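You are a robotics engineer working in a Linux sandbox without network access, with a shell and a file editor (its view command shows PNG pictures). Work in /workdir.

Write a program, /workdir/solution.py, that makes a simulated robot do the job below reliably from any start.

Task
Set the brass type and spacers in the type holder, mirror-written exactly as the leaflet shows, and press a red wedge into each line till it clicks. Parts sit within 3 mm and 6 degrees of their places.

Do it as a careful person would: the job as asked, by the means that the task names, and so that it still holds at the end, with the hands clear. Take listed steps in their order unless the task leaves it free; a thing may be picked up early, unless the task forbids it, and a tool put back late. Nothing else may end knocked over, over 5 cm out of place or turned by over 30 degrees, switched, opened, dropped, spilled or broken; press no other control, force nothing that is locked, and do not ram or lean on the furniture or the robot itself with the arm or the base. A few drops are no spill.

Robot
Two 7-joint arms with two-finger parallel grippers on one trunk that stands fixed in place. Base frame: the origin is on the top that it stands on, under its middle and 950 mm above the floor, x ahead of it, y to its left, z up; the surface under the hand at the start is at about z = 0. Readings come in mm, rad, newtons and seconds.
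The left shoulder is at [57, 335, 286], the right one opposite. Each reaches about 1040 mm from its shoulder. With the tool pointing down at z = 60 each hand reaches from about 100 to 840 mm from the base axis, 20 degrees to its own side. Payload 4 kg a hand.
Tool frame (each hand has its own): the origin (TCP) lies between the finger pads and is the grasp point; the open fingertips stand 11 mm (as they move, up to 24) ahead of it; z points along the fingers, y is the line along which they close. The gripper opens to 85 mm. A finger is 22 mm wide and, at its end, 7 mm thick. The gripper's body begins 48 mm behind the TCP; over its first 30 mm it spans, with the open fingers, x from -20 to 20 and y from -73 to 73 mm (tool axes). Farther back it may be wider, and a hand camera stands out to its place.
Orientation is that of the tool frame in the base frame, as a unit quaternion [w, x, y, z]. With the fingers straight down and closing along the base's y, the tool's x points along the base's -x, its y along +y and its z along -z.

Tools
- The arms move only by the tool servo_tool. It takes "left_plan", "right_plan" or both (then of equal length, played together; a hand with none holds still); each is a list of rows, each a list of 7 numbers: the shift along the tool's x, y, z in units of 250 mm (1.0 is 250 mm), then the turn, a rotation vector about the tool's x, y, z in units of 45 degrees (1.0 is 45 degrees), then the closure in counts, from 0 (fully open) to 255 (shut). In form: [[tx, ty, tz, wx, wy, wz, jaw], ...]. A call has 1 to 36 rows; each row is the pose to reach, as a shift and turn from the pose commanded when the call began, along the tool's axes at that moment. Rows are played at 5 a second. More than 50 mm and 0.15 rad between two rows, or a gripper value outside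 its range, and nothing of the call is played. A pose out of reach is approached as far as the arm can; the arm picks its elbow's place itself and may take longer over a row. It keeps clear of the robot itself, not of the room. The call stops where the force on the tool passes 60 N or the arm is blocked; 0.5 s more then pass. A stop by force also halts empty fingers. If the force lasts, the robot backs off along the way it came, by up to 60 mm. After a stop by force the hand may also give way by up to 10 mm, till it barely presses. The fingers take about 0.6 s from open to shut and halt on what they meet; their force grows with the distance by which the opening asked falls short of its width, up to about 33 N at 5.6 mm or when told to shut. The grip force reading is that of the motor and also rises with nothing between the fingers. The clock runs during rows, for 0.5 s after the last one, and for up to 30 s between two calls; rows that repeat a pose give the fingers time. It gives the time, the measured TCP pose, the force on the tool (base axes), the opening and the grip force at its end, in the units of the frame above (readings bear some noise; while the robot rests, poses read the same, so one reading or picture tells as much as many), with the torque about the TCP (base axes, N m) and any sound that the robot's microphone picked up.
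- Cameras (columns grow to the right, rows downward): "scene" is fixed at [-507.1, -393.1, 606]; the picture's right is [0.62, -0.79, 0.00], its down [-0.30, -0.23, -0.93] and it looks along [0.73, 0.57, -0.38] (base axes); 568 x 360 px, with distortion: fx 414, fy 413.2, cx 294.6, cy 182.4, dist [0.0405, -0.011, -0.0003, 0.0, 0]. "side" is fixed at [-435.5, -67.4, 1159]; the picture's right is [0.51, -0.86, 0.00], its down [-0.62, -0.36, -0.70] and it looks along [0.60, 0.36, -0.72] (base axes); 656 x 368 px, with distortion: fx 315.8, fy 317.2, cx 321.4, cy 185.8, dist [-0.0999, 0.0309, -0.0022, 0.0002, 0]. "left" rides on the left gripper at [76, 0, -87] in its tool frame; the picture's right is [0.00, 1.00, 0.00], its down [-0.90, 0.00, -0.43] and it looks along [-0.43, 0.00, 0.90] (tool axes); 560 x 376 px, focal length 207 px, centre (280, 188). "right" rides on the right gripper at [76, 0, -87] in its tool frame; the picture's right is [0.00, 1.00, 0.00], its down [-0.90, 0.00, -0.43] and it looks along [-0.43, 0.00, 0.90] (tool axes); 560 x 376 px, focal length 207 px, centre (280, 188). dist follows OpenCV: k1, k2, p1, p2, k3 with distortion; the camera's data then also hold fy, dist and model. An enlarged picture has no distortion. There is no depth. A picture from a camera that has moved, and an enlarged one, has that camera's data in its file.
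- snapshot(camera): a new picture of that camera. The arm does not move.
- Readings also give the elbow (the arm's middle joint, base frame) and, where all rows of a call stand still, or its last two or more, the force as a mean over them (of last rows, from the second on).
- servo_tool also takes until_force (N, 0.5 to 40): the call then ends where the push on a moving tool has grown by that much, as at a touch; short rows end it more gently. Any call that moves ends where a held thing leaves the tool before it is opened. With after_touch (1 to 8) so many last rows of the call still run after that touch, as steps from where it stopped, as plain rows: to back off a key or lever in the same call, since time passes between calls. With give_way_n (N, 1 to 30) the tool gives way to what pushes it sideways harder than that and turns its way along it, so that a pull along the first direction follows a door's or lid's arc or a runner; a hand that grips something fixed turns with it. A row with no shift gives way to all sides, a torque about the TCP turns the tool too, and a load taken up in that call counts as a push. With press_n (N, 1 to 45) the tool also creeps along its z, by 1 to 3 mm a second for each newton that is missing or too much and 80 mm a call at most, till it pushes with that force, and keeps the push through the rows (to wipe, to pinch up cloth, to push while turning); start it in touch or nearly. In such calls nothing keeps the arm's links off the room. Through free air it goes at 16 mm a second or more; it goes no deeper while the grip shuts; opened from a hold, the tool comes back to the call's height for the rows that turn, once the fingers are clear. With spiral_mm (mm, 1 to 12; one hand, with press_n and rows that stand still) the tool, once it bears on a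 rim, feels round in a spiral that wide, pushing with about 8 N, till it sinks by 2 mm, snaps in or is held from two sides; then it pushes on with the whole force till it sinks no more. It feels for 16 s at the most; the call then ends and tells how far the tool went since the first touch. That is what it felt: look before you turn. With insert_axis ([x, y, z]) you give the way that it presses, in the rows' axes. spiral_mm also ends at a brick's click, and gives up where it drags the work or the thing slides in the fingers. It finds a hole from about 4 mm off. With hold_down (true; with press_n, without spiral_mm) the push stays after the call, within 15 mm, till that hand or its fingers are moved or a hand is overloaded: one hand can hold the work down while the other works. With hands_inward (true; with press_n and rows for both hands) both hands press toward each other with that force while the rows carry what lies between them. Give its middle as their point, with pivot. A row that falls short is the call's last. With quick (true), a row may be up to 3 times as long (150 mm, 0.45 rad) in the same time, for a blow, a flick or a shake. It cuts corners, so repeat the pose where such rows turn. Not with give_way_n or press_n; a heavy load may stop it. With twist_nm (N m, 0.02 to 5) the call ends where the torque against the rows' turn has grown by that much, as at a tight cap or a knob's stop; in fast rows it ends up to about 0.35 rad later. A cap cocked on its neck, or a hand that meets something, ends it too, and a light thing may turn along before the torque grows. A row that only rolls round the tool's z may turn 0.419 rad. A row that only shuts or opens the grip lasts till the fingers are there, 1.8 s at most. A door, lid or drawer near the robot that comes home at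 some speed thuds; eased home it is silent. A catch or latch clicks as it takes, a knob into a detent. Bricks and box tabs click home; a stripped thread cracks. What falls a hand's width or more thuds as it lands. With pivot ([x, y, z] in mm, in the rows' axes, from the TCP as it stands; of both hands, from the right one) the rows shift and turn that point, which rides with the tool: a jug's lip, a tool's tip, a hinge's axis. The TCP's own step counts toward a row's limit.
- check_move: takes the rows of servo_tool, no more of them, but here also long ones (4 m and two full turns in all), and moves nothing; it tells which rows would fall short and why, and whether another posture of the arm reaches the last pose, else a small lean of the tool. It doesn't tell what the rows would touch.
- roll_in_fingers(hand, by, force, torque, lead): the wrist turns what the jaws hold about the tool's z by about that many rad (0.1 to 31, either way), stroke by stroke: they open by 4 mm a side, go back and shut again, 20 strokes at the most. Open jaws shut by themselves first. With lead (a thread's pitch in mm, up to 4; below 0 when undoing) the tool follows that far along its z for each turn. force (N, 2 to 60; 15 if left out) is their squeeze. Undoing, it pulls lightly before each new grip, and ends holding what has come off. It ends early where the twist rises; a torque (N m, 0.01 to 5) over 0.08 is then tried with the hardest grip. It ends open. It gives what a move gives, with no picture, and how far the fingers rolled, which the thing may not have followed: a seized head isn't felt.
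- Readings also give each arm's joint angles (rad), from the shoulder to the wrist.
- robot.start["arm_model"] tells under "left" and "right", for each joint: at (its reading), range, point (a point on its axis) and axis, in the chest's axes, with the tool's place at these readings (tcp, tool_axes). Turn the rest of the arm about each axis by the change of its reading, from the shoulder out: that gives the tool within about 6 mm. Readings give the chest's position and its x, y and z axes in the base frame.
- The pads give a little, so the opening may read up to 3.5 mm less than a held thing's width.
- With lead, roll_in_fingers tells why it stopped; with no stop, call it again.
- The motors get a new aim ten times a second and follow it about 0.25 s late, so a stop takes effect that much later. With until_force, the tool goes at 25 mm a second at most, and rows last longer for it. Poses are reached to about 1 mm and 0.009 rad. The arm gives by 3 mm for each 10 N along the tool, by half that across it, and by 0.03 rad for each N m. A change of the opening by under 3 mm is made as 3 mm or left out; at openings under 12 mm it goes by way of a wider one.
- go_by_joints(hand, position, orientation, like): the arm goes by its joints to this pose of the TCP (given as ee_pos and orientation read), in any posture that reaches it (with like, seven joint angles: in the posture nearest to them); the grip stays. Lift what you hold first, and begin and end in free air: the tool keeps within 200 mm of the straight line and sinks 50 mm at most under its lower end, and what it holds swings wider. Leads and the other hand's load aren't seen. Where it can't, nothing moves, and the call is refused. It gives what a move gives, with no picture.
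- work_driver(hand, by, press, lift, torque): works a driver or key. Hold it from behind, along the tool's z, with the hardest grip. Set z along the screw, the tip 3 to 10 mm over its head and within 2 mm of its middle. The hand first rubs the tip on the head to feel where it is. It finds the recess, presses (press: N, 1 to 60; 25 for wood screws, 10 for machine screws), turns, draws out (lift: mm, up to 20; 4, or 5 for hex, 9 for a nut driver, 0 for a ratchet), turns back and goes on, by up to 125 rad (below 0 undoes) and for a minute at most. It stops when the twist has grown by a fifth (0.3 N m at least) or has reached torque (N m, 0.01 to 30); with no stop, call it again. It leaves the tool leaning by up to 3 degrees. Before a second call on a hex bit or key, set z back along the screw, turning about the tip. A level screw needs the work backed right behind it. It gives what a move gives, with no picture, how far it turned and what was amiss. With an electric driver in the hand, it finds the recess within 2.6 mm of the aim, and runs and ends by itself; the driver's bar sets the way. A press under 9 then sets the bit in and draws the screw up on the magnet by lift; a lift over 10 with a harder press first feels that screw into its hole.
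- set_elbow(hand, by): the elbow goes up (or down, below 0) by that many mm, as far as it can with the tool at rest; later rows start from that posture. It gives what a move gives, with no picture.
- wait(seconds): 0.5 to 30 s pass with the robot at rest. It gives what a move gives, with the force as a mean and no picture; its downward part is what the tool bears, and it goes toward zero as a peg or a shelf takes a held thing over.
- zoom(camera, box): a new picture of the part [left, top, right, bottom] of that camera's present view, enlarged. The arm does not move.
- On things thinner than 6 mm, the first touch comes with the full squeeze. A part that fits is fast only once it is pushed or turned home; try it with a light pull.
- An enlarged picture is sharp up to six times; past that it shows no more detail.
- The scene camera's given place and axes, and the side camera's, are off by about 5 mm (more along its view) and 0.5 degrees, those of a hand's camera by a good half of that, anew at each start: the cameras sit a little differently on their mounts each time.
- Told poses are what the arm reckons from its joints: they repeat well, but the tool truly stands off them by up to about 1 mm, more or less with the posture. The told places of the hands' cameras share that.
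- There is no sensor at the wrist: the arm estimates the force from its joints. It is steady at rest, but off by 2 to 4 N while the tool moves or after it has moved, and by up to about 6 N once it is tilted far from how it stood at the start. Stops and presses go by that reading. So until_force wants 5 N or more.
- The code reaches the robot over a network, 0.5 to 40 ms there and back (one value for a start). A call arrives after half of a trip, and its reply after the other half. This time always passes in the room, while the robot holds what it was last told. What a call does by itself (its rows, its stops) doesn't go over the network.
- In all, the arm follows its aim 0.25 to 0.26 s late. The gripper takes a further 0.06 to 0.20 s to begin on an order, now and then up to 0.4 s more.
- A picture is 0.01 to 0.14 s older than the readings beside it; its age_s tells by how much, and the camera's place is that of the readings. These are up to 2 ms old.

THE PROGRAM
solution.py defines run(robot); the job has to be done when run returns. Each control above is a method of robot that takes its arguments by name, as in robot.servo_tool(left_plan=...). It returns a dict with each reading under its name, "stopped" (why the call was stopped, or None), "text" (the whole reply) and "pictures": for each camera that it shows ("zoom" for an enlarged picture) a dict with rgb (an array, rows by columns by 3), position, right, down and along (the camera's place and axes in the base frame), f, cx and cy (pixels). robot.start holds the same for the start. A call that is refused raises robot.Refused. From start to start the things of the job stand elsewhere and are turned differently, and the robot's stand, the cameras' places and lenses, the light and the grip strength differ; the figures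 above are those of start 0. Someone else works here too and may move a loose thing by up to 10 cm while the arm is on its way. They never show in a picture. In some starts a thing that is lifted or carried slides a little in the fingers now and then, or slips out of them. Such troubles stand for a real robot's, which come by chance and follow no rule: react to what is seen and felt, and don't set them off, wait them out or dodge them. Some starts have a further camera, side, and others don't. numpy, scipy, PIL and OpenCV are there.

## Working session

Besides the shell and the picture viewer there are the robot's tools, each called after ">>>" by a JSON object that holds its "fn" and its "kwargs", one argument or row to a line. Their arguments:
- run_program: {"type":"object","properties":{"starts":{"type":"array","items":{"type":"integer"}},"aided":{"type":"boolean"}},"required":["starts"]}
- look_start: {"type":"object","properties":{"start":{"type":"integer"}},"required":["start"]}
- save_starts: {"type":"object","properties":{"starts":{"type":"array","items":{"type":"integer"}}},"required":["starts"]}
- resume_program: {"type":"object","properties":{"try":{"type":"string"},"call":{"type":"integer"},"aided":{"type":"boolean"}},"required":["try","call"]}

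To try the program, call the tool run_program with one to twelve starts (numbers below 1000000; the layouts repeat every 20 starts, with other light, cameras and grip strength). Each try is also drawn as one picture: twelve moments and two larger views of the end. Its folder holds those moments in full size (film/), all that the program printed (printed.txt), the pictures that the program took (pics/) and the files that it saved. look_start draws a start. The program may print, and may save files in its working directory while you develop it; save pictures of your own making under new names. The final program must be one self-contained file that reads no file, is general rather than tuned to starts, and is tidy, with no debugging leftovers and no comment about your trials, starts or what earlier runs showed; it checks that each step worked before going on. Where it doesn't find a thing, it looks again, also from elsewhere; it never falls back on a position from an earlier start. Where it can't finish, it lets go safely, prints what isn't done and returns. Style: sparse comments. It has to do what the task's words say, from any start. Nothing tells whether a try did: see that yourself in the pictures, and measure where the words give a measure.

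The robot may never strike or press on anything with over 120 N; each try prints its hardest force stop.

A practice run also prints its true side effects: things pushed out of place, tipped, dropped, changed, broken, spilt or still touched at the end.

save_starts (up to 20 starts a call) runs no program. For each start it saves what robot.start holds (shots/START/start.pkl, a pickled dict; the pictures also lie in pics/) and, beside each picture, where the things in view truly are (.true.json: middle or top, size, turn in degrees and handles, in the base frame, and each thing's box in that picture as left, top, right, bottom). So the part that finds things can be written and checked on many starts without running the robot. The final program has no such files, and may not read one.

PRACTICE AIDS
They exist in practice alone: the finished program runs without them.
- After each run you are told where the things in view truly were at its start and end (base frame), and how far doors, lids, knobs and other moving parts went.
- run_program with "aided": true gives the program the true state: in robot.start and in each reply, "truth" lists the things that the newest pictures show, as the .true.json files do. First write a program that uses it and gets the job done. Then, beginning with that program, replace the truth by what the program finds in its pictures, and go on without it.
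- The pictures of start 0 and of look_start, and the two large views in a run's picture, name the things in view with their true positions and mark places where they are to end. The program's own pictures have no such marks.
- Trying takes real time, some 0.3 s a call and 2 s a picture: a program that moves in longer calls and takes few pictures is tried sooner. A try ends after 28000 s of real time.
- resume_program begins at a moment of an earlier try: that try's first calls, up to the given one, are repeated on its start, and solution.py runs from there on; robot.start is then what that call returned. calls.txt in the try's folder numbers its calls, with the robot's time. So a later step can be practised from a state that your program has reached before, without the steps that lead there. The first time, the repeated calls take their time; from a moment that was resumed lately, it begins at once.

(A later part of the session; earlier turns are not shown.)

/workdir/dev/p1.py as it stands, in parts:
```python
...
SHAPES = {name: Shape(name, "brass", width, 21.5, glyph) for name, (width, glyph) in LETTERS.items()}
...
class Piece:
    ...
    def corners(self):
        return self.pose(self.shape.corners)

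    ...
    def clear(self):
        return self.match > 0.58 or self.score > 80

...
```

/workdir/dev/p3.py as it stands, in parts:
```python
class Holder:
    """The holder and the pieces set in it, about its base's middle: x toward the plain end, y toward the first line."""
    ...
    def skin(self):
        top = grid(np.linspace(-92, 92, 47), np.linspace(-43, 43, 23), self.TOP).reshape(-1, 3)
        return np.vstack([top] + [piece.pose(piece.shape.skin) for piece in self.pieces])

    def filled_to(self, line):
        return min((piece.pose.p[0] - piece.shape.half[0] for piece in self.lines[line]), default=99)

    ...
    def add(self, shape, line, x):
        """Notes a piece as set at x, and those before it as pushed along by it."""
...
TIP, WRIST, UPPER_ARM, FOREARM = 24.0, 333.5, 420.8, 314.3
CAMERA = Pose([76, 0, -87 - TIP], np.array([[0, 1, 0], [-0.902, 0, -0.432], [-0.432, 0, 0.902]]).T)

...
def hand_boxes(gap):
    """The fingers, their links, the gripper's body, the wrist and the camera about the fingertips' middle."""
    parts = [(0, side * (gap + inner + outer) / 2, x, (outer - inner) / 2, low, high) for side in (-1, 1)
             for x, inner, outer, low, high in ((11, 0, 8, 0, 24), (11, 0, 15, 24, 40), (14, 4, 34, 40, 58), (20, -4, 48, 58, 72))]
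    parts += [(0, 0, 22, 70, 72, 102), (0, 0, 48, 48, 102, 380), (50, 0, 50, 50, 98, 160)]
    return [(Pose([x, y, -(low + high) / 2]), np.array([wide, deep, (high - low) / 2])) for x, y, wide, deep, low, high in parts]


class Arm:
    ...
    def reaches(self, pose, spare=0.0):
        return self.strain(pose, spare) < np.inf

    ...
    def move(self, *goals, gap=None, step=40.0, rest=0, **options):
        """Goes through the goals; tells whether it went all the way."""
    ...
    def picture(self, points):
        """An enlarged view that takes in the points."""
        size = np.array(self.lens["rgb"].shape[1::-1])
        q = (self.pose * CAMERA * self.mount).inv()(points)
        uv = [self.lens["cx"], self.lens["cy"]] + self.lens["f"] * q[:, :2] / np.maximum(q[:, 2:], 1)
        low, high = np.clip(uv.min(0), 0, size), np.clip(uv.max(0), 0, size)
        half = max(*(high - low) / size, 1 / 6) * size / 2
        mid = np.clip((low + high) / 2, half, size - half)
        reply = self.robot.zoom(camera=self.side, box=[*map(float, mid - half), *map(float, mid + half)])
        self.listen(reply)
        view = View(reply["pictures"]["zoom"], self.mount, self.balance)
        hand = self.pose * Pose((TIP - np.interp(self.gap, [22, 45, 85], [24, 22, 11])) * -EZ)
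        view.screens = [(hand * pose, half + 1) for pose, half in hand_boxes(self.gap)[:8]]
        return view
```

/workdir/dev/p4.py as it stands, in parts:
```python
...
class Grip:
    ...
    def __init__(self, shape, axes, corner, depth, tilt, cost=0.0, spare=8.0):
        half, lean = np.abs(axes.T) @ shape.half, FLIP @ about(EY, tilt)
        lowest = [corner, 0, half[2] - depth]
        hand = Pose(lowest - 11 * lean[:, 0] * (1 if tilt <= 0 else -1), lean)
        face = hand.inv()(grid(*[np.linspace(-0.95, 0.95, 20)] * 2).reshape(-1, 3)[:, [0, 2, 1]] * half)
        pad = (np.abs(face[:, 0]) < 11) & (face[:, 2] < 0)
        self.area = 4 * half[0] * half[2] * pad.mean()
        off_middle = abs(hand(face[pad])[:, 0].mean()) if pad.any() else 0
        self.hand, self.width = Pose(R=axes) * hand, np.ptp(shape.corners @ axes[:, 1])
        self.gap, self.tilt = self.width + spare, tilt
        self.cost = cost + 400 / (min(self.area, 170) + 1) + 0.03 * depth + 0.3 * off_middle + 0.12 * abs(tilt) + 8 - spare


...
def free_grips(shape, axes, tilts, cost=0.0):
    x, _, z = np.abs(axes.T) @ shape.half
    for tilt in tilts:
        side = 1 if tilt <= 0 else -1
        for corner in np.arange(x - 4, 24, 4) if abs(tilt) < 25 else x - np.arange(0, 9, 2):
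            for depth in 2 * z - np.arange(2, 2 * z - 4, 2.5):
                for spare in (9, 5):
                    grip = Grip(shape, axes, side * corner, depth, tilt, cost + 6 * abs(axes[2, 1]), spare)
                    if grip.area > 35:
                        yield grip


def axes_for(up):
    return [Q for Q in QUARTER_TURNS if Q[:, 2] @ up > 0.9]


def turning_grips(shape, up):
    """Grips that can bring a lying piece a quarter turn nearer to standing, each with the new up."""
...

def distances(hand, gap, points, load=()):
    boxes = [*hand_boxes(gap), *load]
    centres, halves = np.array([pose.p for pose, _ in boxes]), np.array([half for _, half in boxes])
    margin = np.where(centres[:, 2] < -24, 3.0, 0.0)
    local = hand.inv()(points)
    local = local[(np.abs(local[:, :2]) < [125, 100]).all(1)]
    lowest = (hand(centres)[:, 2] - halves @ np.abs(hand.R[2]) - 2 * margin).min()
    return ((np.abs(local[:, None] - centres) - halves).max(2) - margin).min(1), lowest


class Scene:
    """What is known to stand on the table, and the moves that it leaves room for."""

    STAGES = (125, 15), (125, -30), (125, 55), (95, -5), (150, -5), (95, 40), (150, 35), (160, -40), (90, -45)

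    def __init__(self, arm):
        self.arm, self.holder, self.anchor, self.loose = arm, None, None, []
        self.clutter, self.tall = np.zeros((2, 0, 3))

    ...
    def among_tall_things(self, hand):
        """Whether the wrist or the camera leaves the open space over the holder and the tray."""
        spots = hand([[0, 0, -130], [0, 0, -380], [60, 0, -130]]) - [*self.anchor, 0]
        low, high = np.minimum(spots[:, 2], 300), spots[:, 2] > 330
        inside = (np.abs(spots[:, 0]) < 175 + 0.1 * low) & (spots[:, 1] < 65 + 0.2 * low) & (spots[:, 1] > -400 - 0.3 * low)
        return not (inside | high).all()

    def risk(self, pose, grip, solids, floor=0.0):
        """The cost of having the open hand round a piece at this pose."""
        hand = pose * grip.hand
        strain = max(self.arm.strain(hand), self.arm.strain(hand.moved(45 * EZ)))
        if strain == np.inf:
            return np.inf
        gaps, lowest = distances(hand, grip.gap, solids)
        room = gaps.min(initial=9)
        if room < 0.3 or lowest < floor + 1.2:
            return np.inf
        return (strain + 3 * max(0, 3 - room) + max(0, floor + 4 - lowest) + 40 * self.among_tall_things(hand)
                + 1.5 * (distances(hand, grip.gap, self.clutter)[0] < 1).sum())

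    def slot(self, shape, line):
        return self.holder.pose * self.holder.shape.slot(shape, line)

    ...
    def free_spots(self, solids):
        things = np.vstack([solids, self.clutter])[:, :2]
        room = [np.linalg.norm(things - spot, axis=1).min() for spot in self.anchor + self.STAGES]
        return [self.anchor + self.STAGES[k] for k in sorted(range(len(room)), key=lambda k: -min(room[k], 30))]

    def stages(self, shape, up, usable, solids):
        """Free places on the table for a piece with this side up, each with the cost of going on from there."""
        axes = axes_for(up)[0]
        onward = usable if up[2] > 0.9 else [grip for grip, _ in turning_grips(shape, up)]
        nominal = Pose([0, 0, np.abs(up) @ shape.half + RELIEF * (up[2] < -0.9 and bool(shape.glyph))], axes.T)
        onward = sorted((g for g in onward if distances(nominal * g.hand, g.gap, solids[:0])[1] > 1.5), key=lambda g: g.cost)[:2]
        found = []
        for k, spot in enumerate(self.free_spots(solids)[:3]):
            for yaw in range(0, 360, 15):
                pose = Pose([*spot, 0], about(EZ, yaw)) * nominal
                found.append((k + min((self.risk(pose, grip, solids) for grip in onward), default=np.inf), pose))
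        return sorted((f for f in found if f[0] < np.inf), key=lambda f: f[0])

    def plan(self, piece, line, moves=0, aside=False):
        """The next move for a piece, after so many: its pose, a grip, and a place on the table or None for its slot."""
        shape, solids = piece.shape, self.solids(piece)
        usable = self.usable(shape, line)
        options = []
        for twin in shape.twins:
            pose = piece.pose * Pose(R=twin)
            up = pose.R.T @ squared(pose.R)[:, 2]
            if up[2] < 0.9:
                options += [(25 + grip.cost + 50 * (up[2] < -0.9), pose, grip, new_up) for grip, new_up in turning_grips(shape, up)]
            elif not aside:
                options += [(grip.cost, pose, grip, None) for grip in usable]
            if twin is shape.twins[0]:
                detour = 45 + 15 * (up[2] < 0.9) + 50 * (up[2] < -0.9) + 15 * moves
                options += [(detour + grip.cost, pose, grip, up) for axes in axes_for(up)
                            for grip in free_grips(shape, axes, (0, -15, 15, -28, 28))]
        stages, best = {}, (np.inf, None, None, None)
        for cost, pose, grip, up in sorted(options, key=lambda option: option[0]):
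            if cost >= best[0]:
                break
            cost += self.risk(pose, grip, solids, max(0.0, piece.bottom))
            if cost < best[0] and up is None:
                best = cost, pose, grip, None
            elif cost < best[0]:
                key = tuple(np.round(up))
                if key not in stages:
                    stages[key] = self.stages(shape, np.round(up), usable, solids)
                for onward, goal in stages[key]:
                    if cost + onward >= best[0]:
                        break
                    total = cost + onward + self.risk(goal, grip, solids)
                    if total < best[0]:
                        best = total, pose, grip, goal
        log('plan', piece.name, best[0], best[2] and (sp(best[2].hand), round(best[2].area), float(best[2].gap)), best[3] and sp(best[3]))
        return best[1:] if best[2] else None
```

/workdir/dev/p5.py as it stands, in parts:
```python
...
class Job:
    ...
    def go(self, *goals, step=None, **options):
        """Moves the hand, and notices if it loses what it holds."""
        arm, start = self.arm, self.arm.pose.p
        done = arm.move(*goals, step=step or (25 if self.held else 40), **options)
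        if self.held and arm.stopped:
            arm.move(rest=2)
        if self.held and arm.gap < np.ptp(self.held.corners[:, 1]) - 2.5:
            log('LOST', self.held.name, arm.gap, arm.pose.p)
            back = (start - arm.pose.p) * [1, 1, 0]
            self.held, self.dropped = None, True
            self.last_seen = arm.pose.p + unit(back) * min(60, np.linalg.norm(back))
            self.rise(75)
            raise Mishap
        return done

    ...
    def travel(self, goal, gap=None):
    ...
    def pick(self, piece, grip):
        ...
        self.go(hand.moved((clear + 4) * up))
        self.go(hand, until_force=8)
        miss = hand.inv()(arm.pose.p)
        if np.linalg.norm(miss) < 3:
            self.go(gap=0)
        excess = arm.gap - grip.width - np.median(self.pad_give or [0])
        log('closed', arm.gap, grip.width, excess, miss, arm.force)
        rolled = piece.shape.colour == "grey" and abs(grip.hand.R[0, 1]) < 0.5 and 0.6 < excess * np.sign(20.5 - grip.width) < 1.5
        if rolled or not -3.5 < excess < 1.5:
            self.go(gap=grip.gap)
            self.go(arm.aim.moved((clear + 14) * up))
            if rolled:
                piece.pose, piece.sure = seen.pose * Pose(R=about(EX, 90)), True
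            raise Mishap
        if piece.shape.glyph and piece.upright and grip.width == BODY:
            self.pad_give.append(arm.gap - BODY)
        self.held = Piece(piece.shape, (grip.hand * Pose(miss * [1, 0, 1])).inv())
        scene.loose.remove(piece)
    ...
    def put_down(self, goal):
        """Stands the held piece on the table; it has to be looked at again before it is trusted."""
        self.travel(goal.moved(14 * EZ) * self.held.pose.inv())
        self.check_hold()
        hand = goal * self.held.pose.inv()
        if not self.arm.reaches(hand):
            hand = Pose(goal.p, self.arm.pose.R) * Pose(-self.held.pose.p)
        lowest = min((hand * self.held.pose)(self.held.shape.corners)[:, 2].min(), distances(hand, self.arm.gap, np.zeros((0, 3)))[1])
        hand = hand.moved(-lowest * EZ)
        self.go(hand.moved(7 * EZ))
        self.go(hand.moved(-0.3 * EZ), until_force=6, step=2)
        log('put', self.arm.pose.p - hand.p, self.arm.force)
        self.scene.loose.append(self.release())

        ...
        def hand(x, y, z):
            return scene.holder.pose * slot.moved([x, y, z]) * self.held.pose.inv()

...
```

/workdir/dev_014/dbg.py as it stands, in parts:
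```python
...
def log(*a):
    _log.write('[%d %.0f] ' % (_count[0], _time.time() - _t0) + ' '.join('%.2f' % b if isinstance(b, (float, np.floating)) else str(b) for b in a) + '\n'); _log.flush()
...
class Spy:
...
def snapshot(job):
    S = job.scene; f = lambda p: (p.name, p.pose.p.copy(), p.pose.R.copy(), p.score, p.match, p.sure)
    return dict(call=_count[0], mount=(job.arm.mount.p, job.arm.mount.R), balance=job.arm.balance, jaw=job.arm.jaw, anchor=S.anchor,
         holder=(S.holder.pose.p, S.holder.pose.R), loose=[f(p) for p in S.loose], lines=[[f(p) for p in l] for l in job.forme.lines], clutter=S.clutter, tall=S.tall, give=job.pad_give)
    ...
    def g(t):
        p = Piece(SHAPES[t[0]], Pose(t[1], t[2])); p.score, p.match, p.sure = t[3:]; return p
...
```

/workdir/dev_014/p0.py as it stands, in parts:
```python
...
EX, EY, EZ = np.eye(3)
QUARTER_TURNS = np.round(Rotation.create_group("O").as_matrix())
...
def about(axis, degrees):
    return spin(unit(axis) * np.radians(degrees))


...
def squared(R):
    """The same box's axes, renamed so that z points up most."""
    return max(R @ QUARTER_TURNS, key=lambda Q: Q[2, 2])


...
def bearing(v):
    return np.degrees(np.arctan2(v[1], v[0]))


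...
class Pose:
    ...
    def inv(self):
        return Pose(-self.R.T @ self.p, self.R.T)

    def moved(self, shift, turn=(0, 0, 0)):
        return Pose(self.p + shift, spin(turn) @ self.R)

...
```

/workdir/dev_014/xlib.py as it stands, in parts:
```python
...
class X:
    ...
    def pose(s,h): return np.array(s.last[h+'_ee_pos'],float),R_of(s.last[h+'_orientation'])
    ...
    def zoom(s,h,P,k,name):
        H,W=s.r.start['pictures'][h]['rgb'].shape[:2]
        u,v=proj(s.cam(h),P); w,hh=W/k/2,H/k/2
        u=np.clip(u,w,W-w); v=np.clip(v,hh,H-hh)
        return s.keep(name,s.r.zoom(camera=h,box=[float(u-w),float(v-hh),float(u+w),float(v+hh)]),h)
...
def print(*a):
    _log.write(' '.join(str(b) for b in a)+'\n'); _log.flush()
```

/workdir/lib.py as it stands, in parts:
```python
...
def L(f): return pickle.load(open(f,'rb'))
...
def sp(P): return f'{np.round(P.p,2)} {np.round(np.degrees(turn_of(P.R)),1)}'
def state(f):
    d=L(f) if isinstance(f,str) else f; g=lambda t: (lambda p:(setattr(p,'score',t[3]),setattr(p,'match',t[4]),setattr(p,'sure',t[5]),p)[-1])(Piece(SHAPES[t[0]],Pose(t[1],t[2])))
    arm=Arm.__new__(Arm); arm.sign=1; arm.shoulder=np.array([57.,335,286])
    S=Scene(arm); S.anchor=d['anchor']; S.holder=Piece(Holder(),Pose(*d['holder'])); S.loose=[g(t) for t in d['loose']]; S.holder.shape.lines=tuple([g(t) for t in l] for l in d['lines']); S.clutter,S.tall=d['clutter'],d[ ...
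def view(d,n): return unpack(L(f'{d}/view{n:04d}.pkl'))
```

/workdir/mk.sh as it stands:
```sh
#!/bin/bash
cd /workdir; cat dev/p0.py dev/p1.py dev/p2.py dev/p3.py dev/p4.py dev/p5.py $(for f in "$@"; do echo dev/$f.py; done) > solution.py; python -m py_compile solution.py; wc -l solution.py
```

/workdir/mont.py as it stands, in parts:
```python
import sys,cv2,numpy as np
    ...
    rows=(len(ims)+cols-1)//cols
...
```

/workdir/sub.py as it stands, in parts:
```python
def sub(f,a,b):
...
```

View /workdir/o.png

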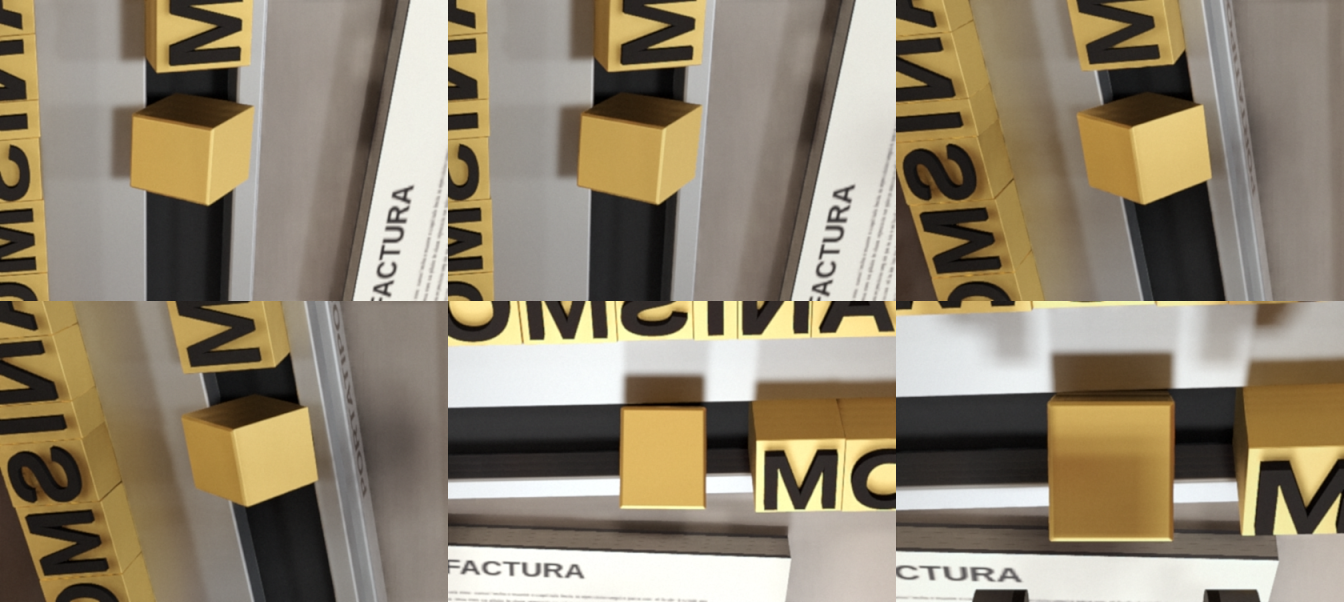

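```bash
cd /workdir && awk '$1>=430 && $1<=437' runs/017_start64/moves.txt | cut -c1-400; sed -n 430,437p runs/017_start64/calls.txt | cut -c1-300; cat > t19.py <<'E'
from lib import *
d='runs/017_start64'
n=L(d+'/near0428.pkl'); S=state(n['state'])
for p in S.holder.shape.lines[1]: print(p.name,S.holder.pose(p.pose.p))
v=view(d,432); print(sp(Pose(*v.raw['hand'])))
E
python t19.py
```

```text
431 servo_tool 8 t 661.6 p [287.1, 112.0, 86.0] F [0.0, 1.0, 1.9] w 23.2 j [0.171, 0.698, -0.552, 1.925, 0.099, 0.946, -0.775] el [325.1, 290.9, 610.0] 
433 servo_tool 1 t 662.4 p [287.9, 113.3, 75.9] F [0.2, 0.2, 1.9] w 23.2 j [0.176, 0.719, -0.539, 1.93, 0.108, 0.922, -0.773] el [332.0, 288.0, 604.9] 
434 servo_tool 1 t 664.0 p [287.6, 112.8, 57.6] F [0.4, 1.3, 1.6] w 23.2 j [0.19, 0.756, -0.52, 1.943, 0.122, 0.871, -0.773] el [341.8, 282.0, 594.0] ["stopped in row 1 (left hand): the force on the tool changed by as much as was asked; the commanded pose now lies on the row's line, as far along as the tool got"]
435 servo_tool 1 t 664.7 p [287.6, 112.9, 57.6] F [0.2, 0.9, 2.0] w 23.2 j [0.19, 0.756, -0.52, 1.943, 0.122, 0.871, -0.775] el [341.8, 282.0, 594.0] 
436 servo_tool 1 t 665.4 p [288.0, 112.4, 90.8] F [0.8, -0.1, -0.6] w 23.2 j [0.173, 0.684, -0.545, 1.923, 0.089, 0.955, -0.766] el [319.9, 290.9, 614.1] 
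437 servo_tool 2 t 666.5 p [288.5, 112.2, 155.9] F [1.8, -1.1, -0.6] w 23.2 j [0.138, 0.562, -0.585, 1.855, 0.024, 1.141, -0.745] el [279.8, 306.1, 644.0] 
430 653.1 s zoom
431 661.6 s servo_tool
432 661.6 s zoom
433 662.4 s servo_tool
434 664.0 s servo_tool
435 664.7 s servo_tool
436 665.4 s servo_tool
437 666.5 s servo_tool
wide [281.93  26.35  27.43]
T [280.31  46.83  28.21]
O [279.03  63.11  28.23]
M [277.55  81.88  28.26]
[277.15 111.94  64.16] [-175.7   -2.7   38.1]
```

```bash
cd /workdir && cat dev/e7.py; cat > dev/e8.py <<'E'


def run(robot):
    robot = Spy(robot)
    for k in range(1):
        r = robot.zoom(camera='left', box=[200, 170, 360, 290])
        cv2.imwrite('z%d.png' % k, r['pictures']['zoom']['rgb'][..., ::-1])
    r = robot.snapshot(camera='left'); cv2.imwrite('s.png', r['pictures']['left']['rgb'][..., ::-1])
    for k in range(4):
        r = robot.servo_tool(left_plan=[[0, 0, 1.5 / 250, 0, 0, 0, 255 * (1 - 23.45 / 85.2)]] * 3)
        print(r['left_ee_pos'], r['left_ft_force'], r['left_ft_torque'], r['left_grip_width'])
    r = robot.zoom(camera='left', box=[200, 170, 360, 290])
    cv2.imwrite('z1.png', r['pictures']['zoom']['rgb'][..., ::-1])
E
./mk.sh dbg e8
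```

```text
def run(robot):
    r = Spy(robot); arm = Arm(r, 'left'); arm.jaw = 255
    print('joints', arm.joints, arm.pose.p, arm.gap)
    def go(goal, like):
        tcp = goal * Pose(-TIP * EZ); x, y, z, w = Rotation.from_matrix(tcp.R).as_quat().tolist()
        try:
            rep = r.go_by_joints(hand='left', position=tcp.p.tolist(), orientation=[w, x, y, z], **({'like': np.radians(like).tolist()} if like is not None else {}))
            arm.note(rep); print('ok', arm.joints, arm.pose.p, arm.gap, rep['clock']); return True
        except r.Refused as e: print('refused', e)
    goal = hand_at([405, 146, 330], 90)
    like = [-bearing(goal.p - arm.shoulder), 10, 0, 95, 0, 75, 180 - arm.twist(goal)]
    wrist = arm.pose(-WRIST * EZ); fore = unit(wrist - arm.elbow); z = arm.pose.R[:, 2]
    turn = arm.pose.R.T @ (np.radians(12) * unit(np.cross(z, fore))) - np.sign(arm.joints[6]) * np.radians(15) * EZ
    rows = [[0, 0, 0, *map(float, k * turn / (np.pi / 4)), 255] for k in (1 / 3, 2 / 3, 1, 1)]
    arm.note(r.servo_tool(left_plan=rows)); print('eased', arm.joints, arm.pose.p)
    if not go(goal, like):
        arm.move(arm.pose.moved(130 * EZ)); print('raised', arm.joints, arm.pose.p)
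        if not go(goal, like):
            arm.move(hand_at(arm.pose.p, arm.pose.yaw)); print('upright', arm.joints, arm.pose.p)
            go(goal, like)
1789 solution.py
```

>>> {"fn": "resume_program", "kwargs": {
  "try": "017_start64",
  "call": 434
}}

```text
start 64: the program ran to its end; ended at 669 s after 8 calls; force stops 0; side effects: bt m2 is still touched; picture: runs/018_start64/film.png
truly, at the start (base frame, mm): type holder middle [301.0, 95.0, 13.0], turned -86.0 degrees; brass letter u middle [300.0, -69.0, 21.0], turned 39.0 degrees; brass letter r middle [349.0, -265.0, 21.0], turned -90.0 degrees; brass letter b middle [310.0, -28.0, 12.0], turned 148.0 degrees; brass letter a middle [353.0, -140.0, 21.0], turned -137.0 degrees; brass letter n middle [349.0, -105.0, 21.0], turned -90.0 degrees; brass letter i middle [309.0, -152.0, 21.0], turned -107.0 degrees; brass letter s middle [196.0, -124.0, 11.0], turned 100.0 degrees; brass letter m middle [396.0, -265.0, 21.0], turned -90.0 degrees; brass letter o middle [206.0, -55.0, 9.0], turned 156.0 degrees; wide spacer middle [302.0, -265.0, 19.0], turned -90.0 degrees; brass letter t middle [350.0, -184.0, 21.0], turned -47.0 degrees; brass letter o middle [253.0, -25.0, 12.0], turned 90.0 degrees; brass letter m middle [349.0, -65.0, 21.0], turned -90.0 degrees; brass letter o middle [349.0, -225.0, 21.0], turned -90.0 degrees; thin spacer middle [302.0, -225.0, 19.0], turned -90.0 degrees
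truly, at the end (base frame, mm): type holder middle [301.0, 95.0, 13.0], turned -86.0 degrees; brass letter u middle [330.0, 25.0, 28.0], turned -86.0 degrees; brass letter r middle [329.0, 41.0, 28.0], turned -86.0 degrees; brass letter b middle [328.0, 58.0, 28.0], turned -86.0 degrees; brass letter a middle [326.0, 76.0, 28.0], turned -86.0 degrees; brass letter n middle [325.0, 92.0, 28.0], turned -86.0 degrees; brass letter i middle [324.0, 104.0, 28.0], turned -86.0 degrees; brass letter s middle [324.0, 116.0, 28.0], turned -85.0 degrees; brass letter m middle [322.0, 134.0, 28.0], turned -85.0 degrees; brass letter o middle [276.0, 112.0, 30.0], turned -88.0 degrees; wide spacer middle [301.0, -265.0, 19.0], turned -90.0 degrees; brass letter t middle [281.0, 47.0, 28.0], turned -86.0 degrees; brass letter o middle [279.0, 63.0, 28.0], turned 94.0 degrees; brass letter m middle [278.0, 82.0, 28.0], turned -86.0 degrees; brass letter o middle [320.0, 153.0, 28.0], turned -86.0 degrees; thin spacer middle [301.0, -225.0, 19.0], turned -90.0 degrees
[287.5, 112.9, 57.7] [0.3, 1.3, 4.5] [-0.35, -0.15, 0.1] 23.2
[287.4, 112.9, 57.6] [1.0, 2.2, 9.4] [-0.46, -0.16, 0.12] 23.2
[287.4, 112.9, 57.6] [1.0, 2.6, 12.3] [-0.51, -0.13, 0.12] 23.2
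[287.4, 112.9, 57.5] [1.8, 3.0, 14.9] [-0.5, -0.13, 0.12] 23.2
```

```bash
cd /workdir && python mont.py o.png 2 1.0 runs/018_start64/z0.png runs/018_start64/s.png
```

```text
(no output)
```

View /workdir/o.png

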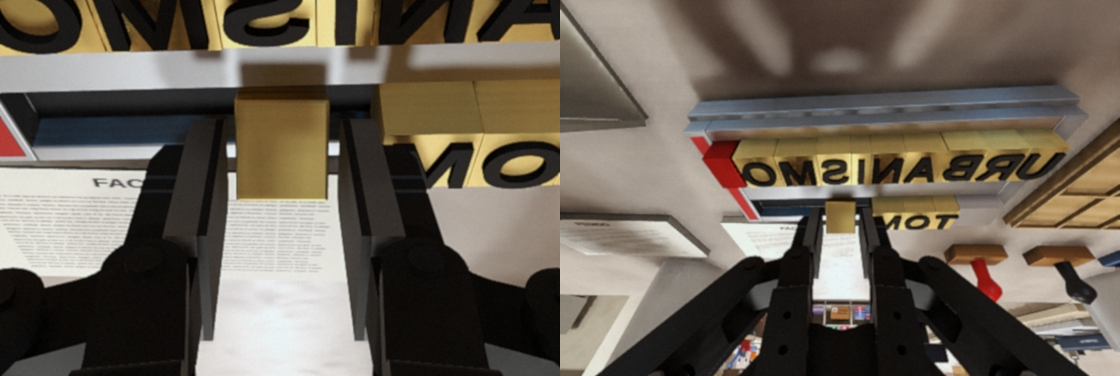

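```bash
cd /workdir && ls runs/018_start64/pics | tail; cat runs/018_start64/pics/*zoom*.json | head -c 1200; python - <<'E'
import cv2,numpy as np
I=cv2.imread('runs/018_start64/z0.png'); J=(255*(I/255.)**0.5).astype(np.uint8)
J=cv2.resize(J[90:376,60:520],None,fx=2.6,fy=2.6,interpolation=cv2.INTER_CUBIC); cv2.imwrite('o.png',J)
E
```

```text
476_left.json
476_left.png
477_zoom.json
477_zoom.png
478_left.json
478_left.png
483_zoom.json
483_zoom.png
{"position": [392.2, 115.0, 104.5], "right": [0.0287, -0.9995, -0.0108], "down": [-0.6419, -0.0267, 0.7663], "along": [-0.7663, -0.0151, -0.6424], "f": 648.9, "cx": 280.0, "cy": 56.4, "age_s": 0.046}{"position": [392.1, 115.5, 104.7], "right": [0.0305, -0.9995, -0.0041], "down": [-0.6442, -0.0229, 0.7645], "along": [-0.7642, -0.0206, -0.6446], "f": 648.9, "cx": 280.0, "cy": 56.4, "age_s": 0.036}
```

View /workdir/o.png

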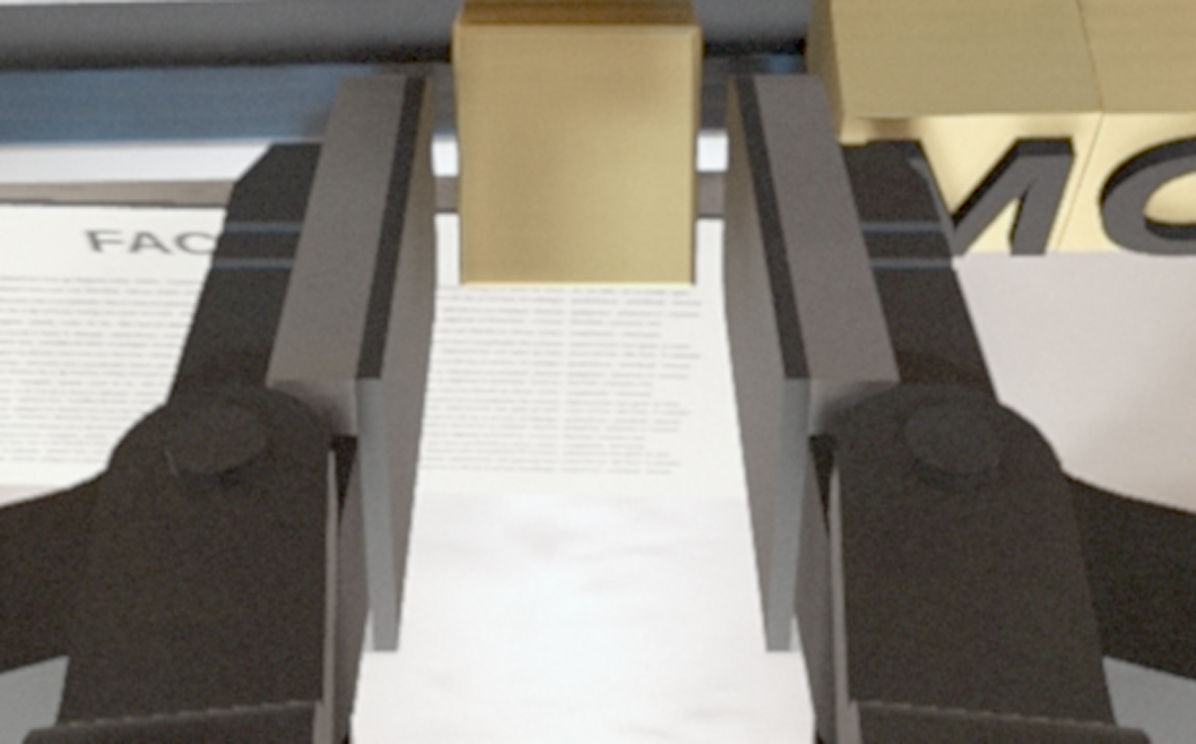

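```bash
cd /workdir && cat > t19.py <<'E'
from lib import *
d='runs/017_start64'
v=view(d,432); m=Pose(*v.raw['mount'])
C=CAMERA*m
def bp(u,vv,x):
    u,vv=60+u/2.6,90+vv/2.6
    r=C.R@[(u-280)/648.9,(vv-56.4)/648.9,1]; return C.p+r*(x-C.p[0])/r[0]
for n,(u,vv),xs in [('L tip outer',(340,78),[11]),('L tip inner',(425,78),[11]),('R tip outer',(818,75),[11]),('R tip in',(735,75),[11]),('L base outer',(268,382),[11]),('L base in',(381,378),[11]),
   ('sup start',(272,143),[5,6.5,7.5]),('sup chamfer',(234,182),[5,6.5,7.5]),('sup high',(170,395),[5,6.5,7.5]),('R sup start',(915,143),[6.5]),('R high',(997,400),[6.5]),('knuckle',(108,465),[9,13]),('link',(0,505),[6.5,9])]:
    print(n,[bp(u,vv,x) for x in xs])
E
python t19.py
```

```text
L tip outer [array([ 11.  , -18.3 ,  -5.73])]
L tip inner [array([ 11.  , -11.92,  -5.76])]
R tip outer [array([11.  , 17.6 , -5.45])]
R tip in [array([11.  , 11.36, -5.42])]
L base outer [array([ 11.  , -18.32, -39.13])]
L base in [array([ 11.  , -11.9 , -38.82])]
sup start [array([  5.  , -23.93,  -5.38]), array([  6.5 , -23.45,  -7.66]), array([  7.5 , -23.13,  -9.18])]
sup chamfer [array([  5.  , -25.91, -10.57]), array([  6.5 , -25.39, -12.74]), array([  7.5 , -25.05, -14.19])]
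sup high [array([  5.  , -25.77, -33.42]), array([  6.5 , -25.26, -35.11]), array([  7.5 , -24.91, -36.24])]
R sup start [array([ 6.5 , 24.84, -7.86])]
R high [array([  6.5 ,  24.63, -35.72])]
knuckle [array([  9.  , -26.63, -43.54]), array([ 13.  , -25.11, -47.73])]
link [array([  6.5 , -32.84, -43.97]), array([  9.  , -31.7 , -46.48])]
```

```bash
cd /workdir && grep -h touch runs/017*/log.txt | cut -c1-80 | head -8; cat >> t19.py <<'E'
print(bp(385,650,-11), bp(778,650,-11), sp(m))
E
python t19.py | tail -1; grep -h "closed" runs/01[347]*/log.txt | awk '{print}' | python -c "
import sys,re,numpy as np
n=0
for l in sys.stdin:
    v=[float(x) for x in re.findall(r'-?\d+\.?\d*',l.split('closed')[1])]
    n+=1
    if np.linalg.norm(v[3:6])>1.5: print(l.strip()[:90])
print(n)" | tail -30
```

```text
[260 990] touch [-0.1  -0.31 -0.06] [-1.5  1.4  2.1]
[471 1855] touch [-0.12  0.02 -0.57] [-2.6  1.   0.9]
[259 983] touch [ 0.53 -0.18 -0.62] [-1.6 -2.1  1.1]
[802 3408] touch [-0.19 -0.41 -1.01] [-0.3 -1.2  0.9]
[271 1104] touch [-0.3   0.28 -0.74] [0.1 0.9 1. ]
[278 1142] touch [ 0.05 -0.65 -0.86] [0.9 0.5 2.3]
[551 2226] touch [ 0.34 -0.03 -0.34] [-0.7  0.7  2.1]
[231 1013] touch [-0.02 -0.04 -1.44] [ 0.7  1.1 -0.1]
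[-11.   -12.77 -38.71] [-11.    12.   -38.78] [-0.94  0.78 -3.59] [-0.   0.   0.1]
[99 453] closed 20.80 21.00 0.00 [ 0.32 -0.53 -1.91] [0.7 2.2 2.6]
[239 911] closed 20.80 21.00 0.00 [0.21 1.56 0.4 ] [ 2.3 -0.4  1.2]
[345 1267] closed 21.30 21.00 0.50 [ 0.61  1.6  -1.11] [0.  0.9 5.3]
[691 2414] closed 20.70 21.00 0.00 [-1.59  0.45 -0.93] [-0.8  2.   2.8]
[515 3154] closed 20.80 21.00 0.00 [-1.65 -0.25 -1.52] [-2.7 -2.1 -2.7]
[394 2291] closed 20.80 21.00 0.00 [-2.    0.63 -0.25] [-0.2  1.4  4. ]
[96 995] closed 20.80 21.00 0.00 [-0.39 -1.92 -1.29] [ 0.9 -0.5  4.9]
[434 1820] closed 23.20 18.45 4.95 [-1.75  0.2  -3.52] [0.4 1.3 1.6]
[451 1914] closed 23.50 18.45 5.25 [-1.37  0.37 -3.44] [-0.2  0.7  1.4]
[468 2012] closed 23.50 18.45 5.25 [-1.05 -0.25 -3.17] [0.2 0.1 2.6]
[485 2099] closed 23.20 18.45 4.95 [-1.78  0.44 -3.62] [-0.7  1.1  1.1]
[502 2196] closed 23.50 18.45 5.25 [-1.42  0.41 -3.46] [ 1.4 -0.6  2.7]
[519 2285] closed 22.70 18.45 4.45 [-0.79  0.05 -3.44] [0.  0.  3.5]
[536 2374] closed 23.50 18.45 5.25 [-1.72 -0.41 -3.02] [0.3 0.3 1.2]
[553 2462] closed 23.50 18.45 5.25 [-1.13  0.5  -2.93] [ 0.5 -0.5  1.8]
[570 2550] closed 23.20 18.45 4.95 [-1.11 -0.05 -3.04] [-0.4  0.2  2.6]
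[587 2641] closed 23.20 18.45 4.95 [-1.87 -0.19 -3.45] [-0.8  0.   3.2]
[604 2731] closed 23.20 18.45 4.95 [-0.36  0.17 -3.41] [0.3 1.2 1.5]
528
```

```bash
cd /workdir && rm -rf dev_017 && cp -r dev dev_017 && ls runs/017_start64/state* | tr '\n' ' ' && cat > t20.py <<'E'
from lib import *
import lib, collections
lib.log=lambda *a:None
def scene(run,k):
    f=sorted(glob.glob(f'runs/{run}/state_*'),key=lambda s:s[-8:])[k]; return state(f)
def cases(S,name,line):
    sh=SHAPES[name]; H=S.holder; y=Holder.LANES[line]; start=min(Holder.END,H.shape.filled_to(line)); seen=set()
    for Q in QUARTER_TURNS:
        half=np.abs(Q)@sh.half; key=(tuple(half),tuple(np.round(Q[:,2])) if sh.glyph else 0)
        if key in seen: continue
        seen.add(key)
        ext=sh.corners@Q.T
        for gap in (0.5,5,16):
            if np.ptp(ext[:,1])<21.7: yield ('chan',round(2*half[2]),gap), Pose([start-gap-ext[:,0].max(),y,Holder.FLOOR-ext[:,2].min()],Q)
        if Q[2,2]==0 and Q[0,2]==0 and Q[1,2]>0 or Q[2,2]==1:
            for yaw in (0,30,60):
                R=about(EZ,yaw)@Q; e=sh.corners@R.T
                yield ('rib',round(2*half[2]),yaw), Pose([start-20,-3 if line else 0,25-e[:,2].min()],R)
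    for roll in (42,20):
      for gap in (0.5,5,12):
        R=about(EX,roll+90); e=sh.corners@R.T
        z=30.7 if roll==42 else 32
        yield ('diamond',roll,gap), Pose([start-gap-e[:,0].max(),y,z],R)
    for pitch in (25,50):
        R=about(EY,pitch); e=sh.corners@R.T
        yield ('lean',pitch,0), Pose([start-e[:,0].max(),y,Holder.FLOOR-e[:,2].min()],R)
if __name__=='__main__':
  for run,k,name,line in [('017_start64',14,'O',1),('017_start69',5,'I',0),('017_start69',15,'thin',1),('017_start69',16,'2',1),('017_start69',17,'wide',1)]:
    S=scene(run,k); res=collections.defaultdict(list); t=time.time()
    for key,P in cases(S,name,line):
        p=Piece(SHAPES[name],S.holder.pose*P); p.sure=True
        r=S.plan(p,line); res[key].append(int(r is not None))
    print(name,[p.name for p in S.holder.shape.lines[line]],'%.0fs'%(time.time()-t),'ok %d/%d'%(sum(map(sum,res.values())),sum(map(len,res.values()))),'FAIL',[(k,len(v)-sum(v)) for k,v in res.items() if not all(v)])
E
python t20.py
```

```text
runs/017_start64/state_A_0119.pkl runs/017_start64/state_B_0105.pkl runs/017_start64/state_I_0147.pkl runs/017_start64/state_M_0233.pkl runs/017_start64/state_M_0338.pkl runs/017_start64/state_N_0133.pkl runs/017_start64/state_O_0247.pkl runs/017_start64/state_O_0324.pkl runs/017_start64/state_R_0090.pkl runs/017_start64/state_S_0219.pkl runs/017_start64/state_T_0310.pkl runs/017_start64/state_U_0076.pkl runs/017_start64/state_start_0062.pkl runs/017_start64/state_wedge_0273.pkl runs/017_start64/state_wide_0296.pkl O ['wide', 'T', 'O', 'M'] 109s ok 42/44 FAIL [(('diamond', 42, 0.5), 1), (('diamond', 42, 5), 1)]
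I ['U', 'R', 'B', 'A', 'N'] 128s ok 36/44 FAIL [(('chan', 9, 0.5), 2), (('chan', 9, 5), 2), (('chan', 9, 16), 2), (('diamond', 42, 0.5), 1), (('diamond', 42, 5), 1)]
thin ['wide', 'T', 'O', 'M', 'O'] 54s ok 20/29 FAIL [(('chan', 8, 0.5), 2), (('chan', 8, 5), 2), (('chan', 8, 16), 2), (('diamond', 42, 0.5), 1), (('diamond', 42, 5), 1), (('lean', 50, 0), 1)]
2 ['wide', 'T', 'O', 'M', 'O', 'thin'] 91s ok 41/44 FAIL [(('diamond', 42, 0.5), 1), (('diamond', 42, 5), 1), (('diamond', 42, 12), 1)]
wide ['wide', 'T', 'O', 'M', 'O', 'thin', '2'] 83s ok 19/23 FAIL [(('diamond', 42, 0.5), 1), (('diamond', 42, 5), 1), (('diamond', 20, 0.5), 1), (('diamond', 20, 5), 1)]
```

```bash
cd /workdir && cat sub.py && cat > ed.py <<'E'
from sub import sub
sub('p3', '''             for x, inner, outer, low, high in ((11, 0, 8, 0, 24), (11, 0, 15, 24, 40), (14, 4, 34, 40, 58), (20, -4, 48, 58, 72))]''',
 '''             for x, inner, outer, low, high in FINGER]''')
sub('p3', '''CAMERA = Pose(''', '''FINGER = (11, 0, 7.5, 0, 24), (7, 0, 13.5, 7, 24), (11, 0, 15, 24, 40), (14, 4, 34, 40, 58), (20, -4, 48, 58, 72)
CAMERA = Pose(''')
sub('p3', 'hand_boxes(self.gap)[:8]]', 'hand_boxes(self.gap)[:2 * len(FINGER)]]')
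sub('p3', '''        return np.vstack([top] + [piece.pose(piece.shape.skin) for piece in self.pieces])''',
 '''        top[(np.abs(top[:, 0]) < self.END) & (np.abs(np.abs(top[:, 1]) - self.LANES[0]) < self.LANE), 2] = self.FLOOR
        return np.vstack([top, self.marks[0]] + [piece.pose(piece.shape.skin) for piece in self.pieces])''')
sub('p4', '''        self.gap, self.tilt = self.width + spare, tilt
''', '''        self.gap, self.tilt, self.on_faces = self.width + spare, tilt, np.abs(axes[:, 1]).max() > 0.99
''')
sub('p4', 'for depth in 2 * z - np.arange(2, 2 * z - 4, 2.5):', 'for depth in np.arange(2 * z - 2, 3, -2.5):')
sub('p4', '''def distances(''', '''def edge_grips(piece):
    """Level grips across a slanting piece, the deeper the better."""
    for edge in [*piece.pose.R.T, *-piece.pose.R.T]:
        if abs(edge[2]) < 0.9:
            for grip in free_grips(piece.shape, piece.pose.R.T @ about(EZ, bearing(edge)), (0,)):
                grip.cost += 3 * (piece.pose(grip.hand.p)[2] - piece.bottom)
                yield grip


def distances(''')
sub('p4', '''        self.arm, self.holder, self.anchor, self.loose = arm, None, None, []
''', '''        self.arm, self.holder, self.anchor, self.loose, self.failed = arm, None, None, [], []
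''')
sub('p4', '''            return np.inf
        return (strain + 3 * max(0, 3 - room) + max(0, floor + 4 - lowest) + 40 * self.among_tall_things(hand)
''', '''            return np.inf
        repeats = sum(abs(hand.R[:, 1] @ other.R[:, 1]) > 0.9 and np.linalg.norm(hand.p - other.p) < 25
                      and lowest < lowest_point(other, grip.gap) + 1 for other in self.failed)
        return (strain + 3 * max(0, 3 - room) + max(0, floor + 4 - lowest) + 40 * self.among_tall_things(hand) + 50 * repeats
''')
sub('p4', '''class Scene:''', '''def lowest_point(hand, gap):
    return distances(hand, gap, np.zeros((0, 3)))[1]


class Scene:''')
sub('p4', 'distances(nominal * g.hand, g.gap, solids[:0])[1] > 1.5', 'lowest_point(nominal * g.hand, g.gap) > 1.5')
sub('p5', 'distances(hand, self.arm.gap, np.zeros((0, 3)))[1])', 'lowest_point(hand, self.arm.gap))')
s=open('dev/p4.py').read(); i=s.index('    def plan(')
s=s[:i]+'''    def plan(self, piece, line, moves=0, aside=False):
        """The next move for a piece, after so many: its pose, a grip, and a place on the table or None for its slot."""
        shape, solids = piece.shape, self.solids(piece)
        usable = self.usable(shape, line)
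        options = []
        for twin in shape.twins:
            pose = piece.pose * Pose(R=twin)
            up = np.round(pose.R.T @ squared(pose.R)[:, 2])
            if up[2] < 1:
                options += [(25 + grip.cost + 50 * (up[2] < 0), pose, grip, tuple(new_up)) for grip, new_up in turning_grips(shape, up)]
            elif not aside:
                options += [(grip.cost, pose, grip, "slot") for grip in usable]
            if twin is shape.twins[0]:
                detour = 45 + 15 * (up[2] < 1) + 50 * (up[2] < 0) + 15 * moves
                options += [(detour + grip.cost, pose, grip, tuple(up)) for axes in axes_for(up)
                            for grip in free_grips(shape, axes, (0, -15, 15, -28, 28))]
                options += [(detour + 60 + grip.cost, pose, grip, "as it is") for grip in edge_grips(piece) if piece.lean > 8]
        as_it_is = [(0, Pose([*spot, piece.pose.p[2] - piece.bottom], piece.pose.R)) for spot in self.free_spots(solids)[:2]]
        goals, best = {"slot": [(0, None)], "as it is": as_it_is}, (np.inf, None, None, None)
        for cost, pose, grip, way in sorted(options, key=lambda option: option[0]):
            if cost >= best[0]:
                break
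            cost += self.risk(pose, grip, solids, max(0.0, piece.bottom))
            if cost >= best[0]:
                continue
            if way not in goals:
                goals[way] = self.stages(shape, np.array(way), usable, solids)
            for onward, goal in goals[way]:
                if cost + onward >= best[0]:
                    break
                total = cost + onward + (self.risk(goal, grip, solids) if goal else 0)
                if total < best[0]:
                    best = total, pose, grip, goal
        log('plan', piece.name, best[0], best[2] and (sp(best[2].hand), round(best[2].area), float(best[2].gap), best[2].on_faces), best[3] and sp(best[3]))
        return best[1:] if best[2] else None
'''
open('dev/p4.py','w').write(s)
sub('p5', 'if self.held and arm.gap < np.ptp(self.held.corners[:, 1]) - 2.5:', 'if self.held and arm.gap < 4:')
sub('p5', '''        if rolled or not -3.5 < excess < 1.5:
            self.go(gap=grip.gap)''', '''        if rolled and grip.on_faces or excess > 1.5 or (excess < -3.5 if grip.on_faces else arm.gap < 6):
            scene.failed.append(arm.pose)
            self.go(gap=grip.gap)''')
E
sed -n '/def pick/,/def check_hold/p' dev/p5.py >/dev/null; python ed.py && python t20.py
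```

```text
def sub(f,a,b):
    f='/workdir/dev/'+f+'.py'; s=open(f).read(); assert s.count(a)==1,(f,a,s.count(a)); open(f,'w').write(s.replace(a,b))
Still running in the background as job /tmp/bash_jobs.1000/40ed946619e2 (pid 6415).
```

```bash
cat /tmp/bash_jobs.1000/40ed946619e2/stdout | tail -5; cd /workdir; sed -n '/def pick/,/def check_hold/p' dev/p5.py | tail -22
```

```text
O ['wide', 'T', 'O', 'M'] 160s ok 44/44 FAIL []
I ['U', 'R', 'B', 'A', 'N'] 177s ok 39/44 FAIL [(('chan', 9, 0.5), 2), (('chan', 9, 5), 2), (('chan', 9, 16), 1)]
thin ['wide', 'T', 'O', 'M', 'O'] 76s ok 23/29 FAIL [(('chan', 8, 0.5), 2), (('chan', 8, 5), 2), (('chan', 8, 16), 2)]
2 ['wide', 'T', 'O', 'M', 'O', 'thin'] 116s ok 44/44 FAIL []
wide ['wide', 'T', 'O', 'M', 'O', 'thin', '2'] 100s ok 23/23 FAIL []
        self.go(hand.moved((clear + 4) * up))
        self.go(hand, until_force=8)
        miss = hand.inv()(arm.pose.p)
        if np.linalg.norm(miss) < 3:
            self.go(gap=0)
        excess = arm.gap - grip.width - np.median(self.pad_give or [0])
        log('closed', arm.gap, grip.width, excess, miss, arm.force)
        rolled = piece.shape.colour == "grey" and abs(grip.hand.R[0, 1]) < 0.5 and 0.6 < excess * np.sign(20.5 - grip.width) < 1.5
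        if rolled and grip.on_faces or excess > 1.5 or (excess < -3.5 if grip.on_faces else arm.gap < 6):
            scene.failed.append(arm.pose)
            self.go(gap=grip.gap)
            self.go(arm.aim.moved((clear + 14) * up))
            if rolled:
                piece.pose, piece.sure = seen.pose * Pose(R=about(EX, 90)), True
            raise Mishap
        if piece.shape.glyph and piece.upright and grip.width == BODY:
            self.pad_give.append(arm.gap - BODY)
        self.held = Piece(piece.shape, (grip.hand * Pose(miss * [1, 0, 1])).inv())
        scene.loose.remove(piece)
        self.go(arm.aim.moved((clear + 14) * up))

    def check_hold(self, points=()):
```

```bash
cd /workdir && cat > ed.py <<'E'
from sub import sub
sub('p5','''        rolled = piece.shape.colour == "grey" and abs(grip.hand.R[0, 1]) < 0.5 and 0.6 < excess * np.sign(20.5 - grip.width) < 1.5
        if rolled and grip.on_faces or excess > 1.5 or (excess < -3.5 if grip.on_faces else arm.gap < 6):
            scene.failed.append(arm.pose)
            self.go(gap=grip.gap)
            self.go(arm.aim.moved((clear + 14) * up))
            if rolled:
                piece.pose, piece.sure = seen.pose * Pose(R=about(EX, 90)), True
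            raise Mishap
''','''        gripped = excess < 1.5 and (excess > -3.5 if grip.on_faces else arm.gap > 6)
        # A spacer's two long sides differ by a millimetre only, which the fingers tell better than the camera.
        rolled = (piece.shape.colour == "grey" and grip.on_faces and abs(grip.hand.R[0, 1]) < 0.5
                  and 0.6 < excess * np.sign(20.5 - grip.width) < 1.5)
        if rolled:
            piece.pose, piece.sure = seen.pose * Pose(R=about(EX, 90)), True
        elif not gripped:
            scene.failed.append(arm.pose)
        if rolled or not gripped:
            self.go(gap=grip.gap)
            self.go(arm.aim.moved((clear + 14) * up))
            raise Mishap
        scene.failed.clear()
''')
E
python ed.py; cat > dev/e9.py <<'E'


import random as _random
_insert = Job.insert
_dropped = Counter()
def _ins(self, line):
    key = line, len(self.forme.lines[line])
    rng = _random.Random(hash((key, round(self.scene.anchor[0], 2))))
    if not _dropped[key] and rng.random() < 0.3:
        _dropped[key] += 1
        slot = self.forme.slot(self.held.shape, line); arm = self.arm
        off = np.array([rng.uniform(-15, 25), rng.gauss(0, 9), 28 + rng.uniform(0, 8)])
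        goal = self.scene.holder.pose * slot.moved(off) * self.held.pose.inv()
        goal = goal.moved(0, np.radians([rng.gauss(0, 3), rng.gauss(0, 6), rng.gauss(0, 15)]))
        if arm.reaches(goal, 3):
            self.travel(goal)
            log('DROP', self.held.name, off)
            way = self.scene.holder.pose.R @ [-rng.uniform(0, 12), rng.gauss(0, 4), 0]
            arm.move(goal.moved(way), gap=arm.gap + 6, step=4)
            arm.move(arm.aim.moved(25 * EZ))
            self.go(gap=0)
    return _insert(self, line)
Job.insert = _ins
E
./mk.sh dbg e9
```

```text
1822 solution.py
```

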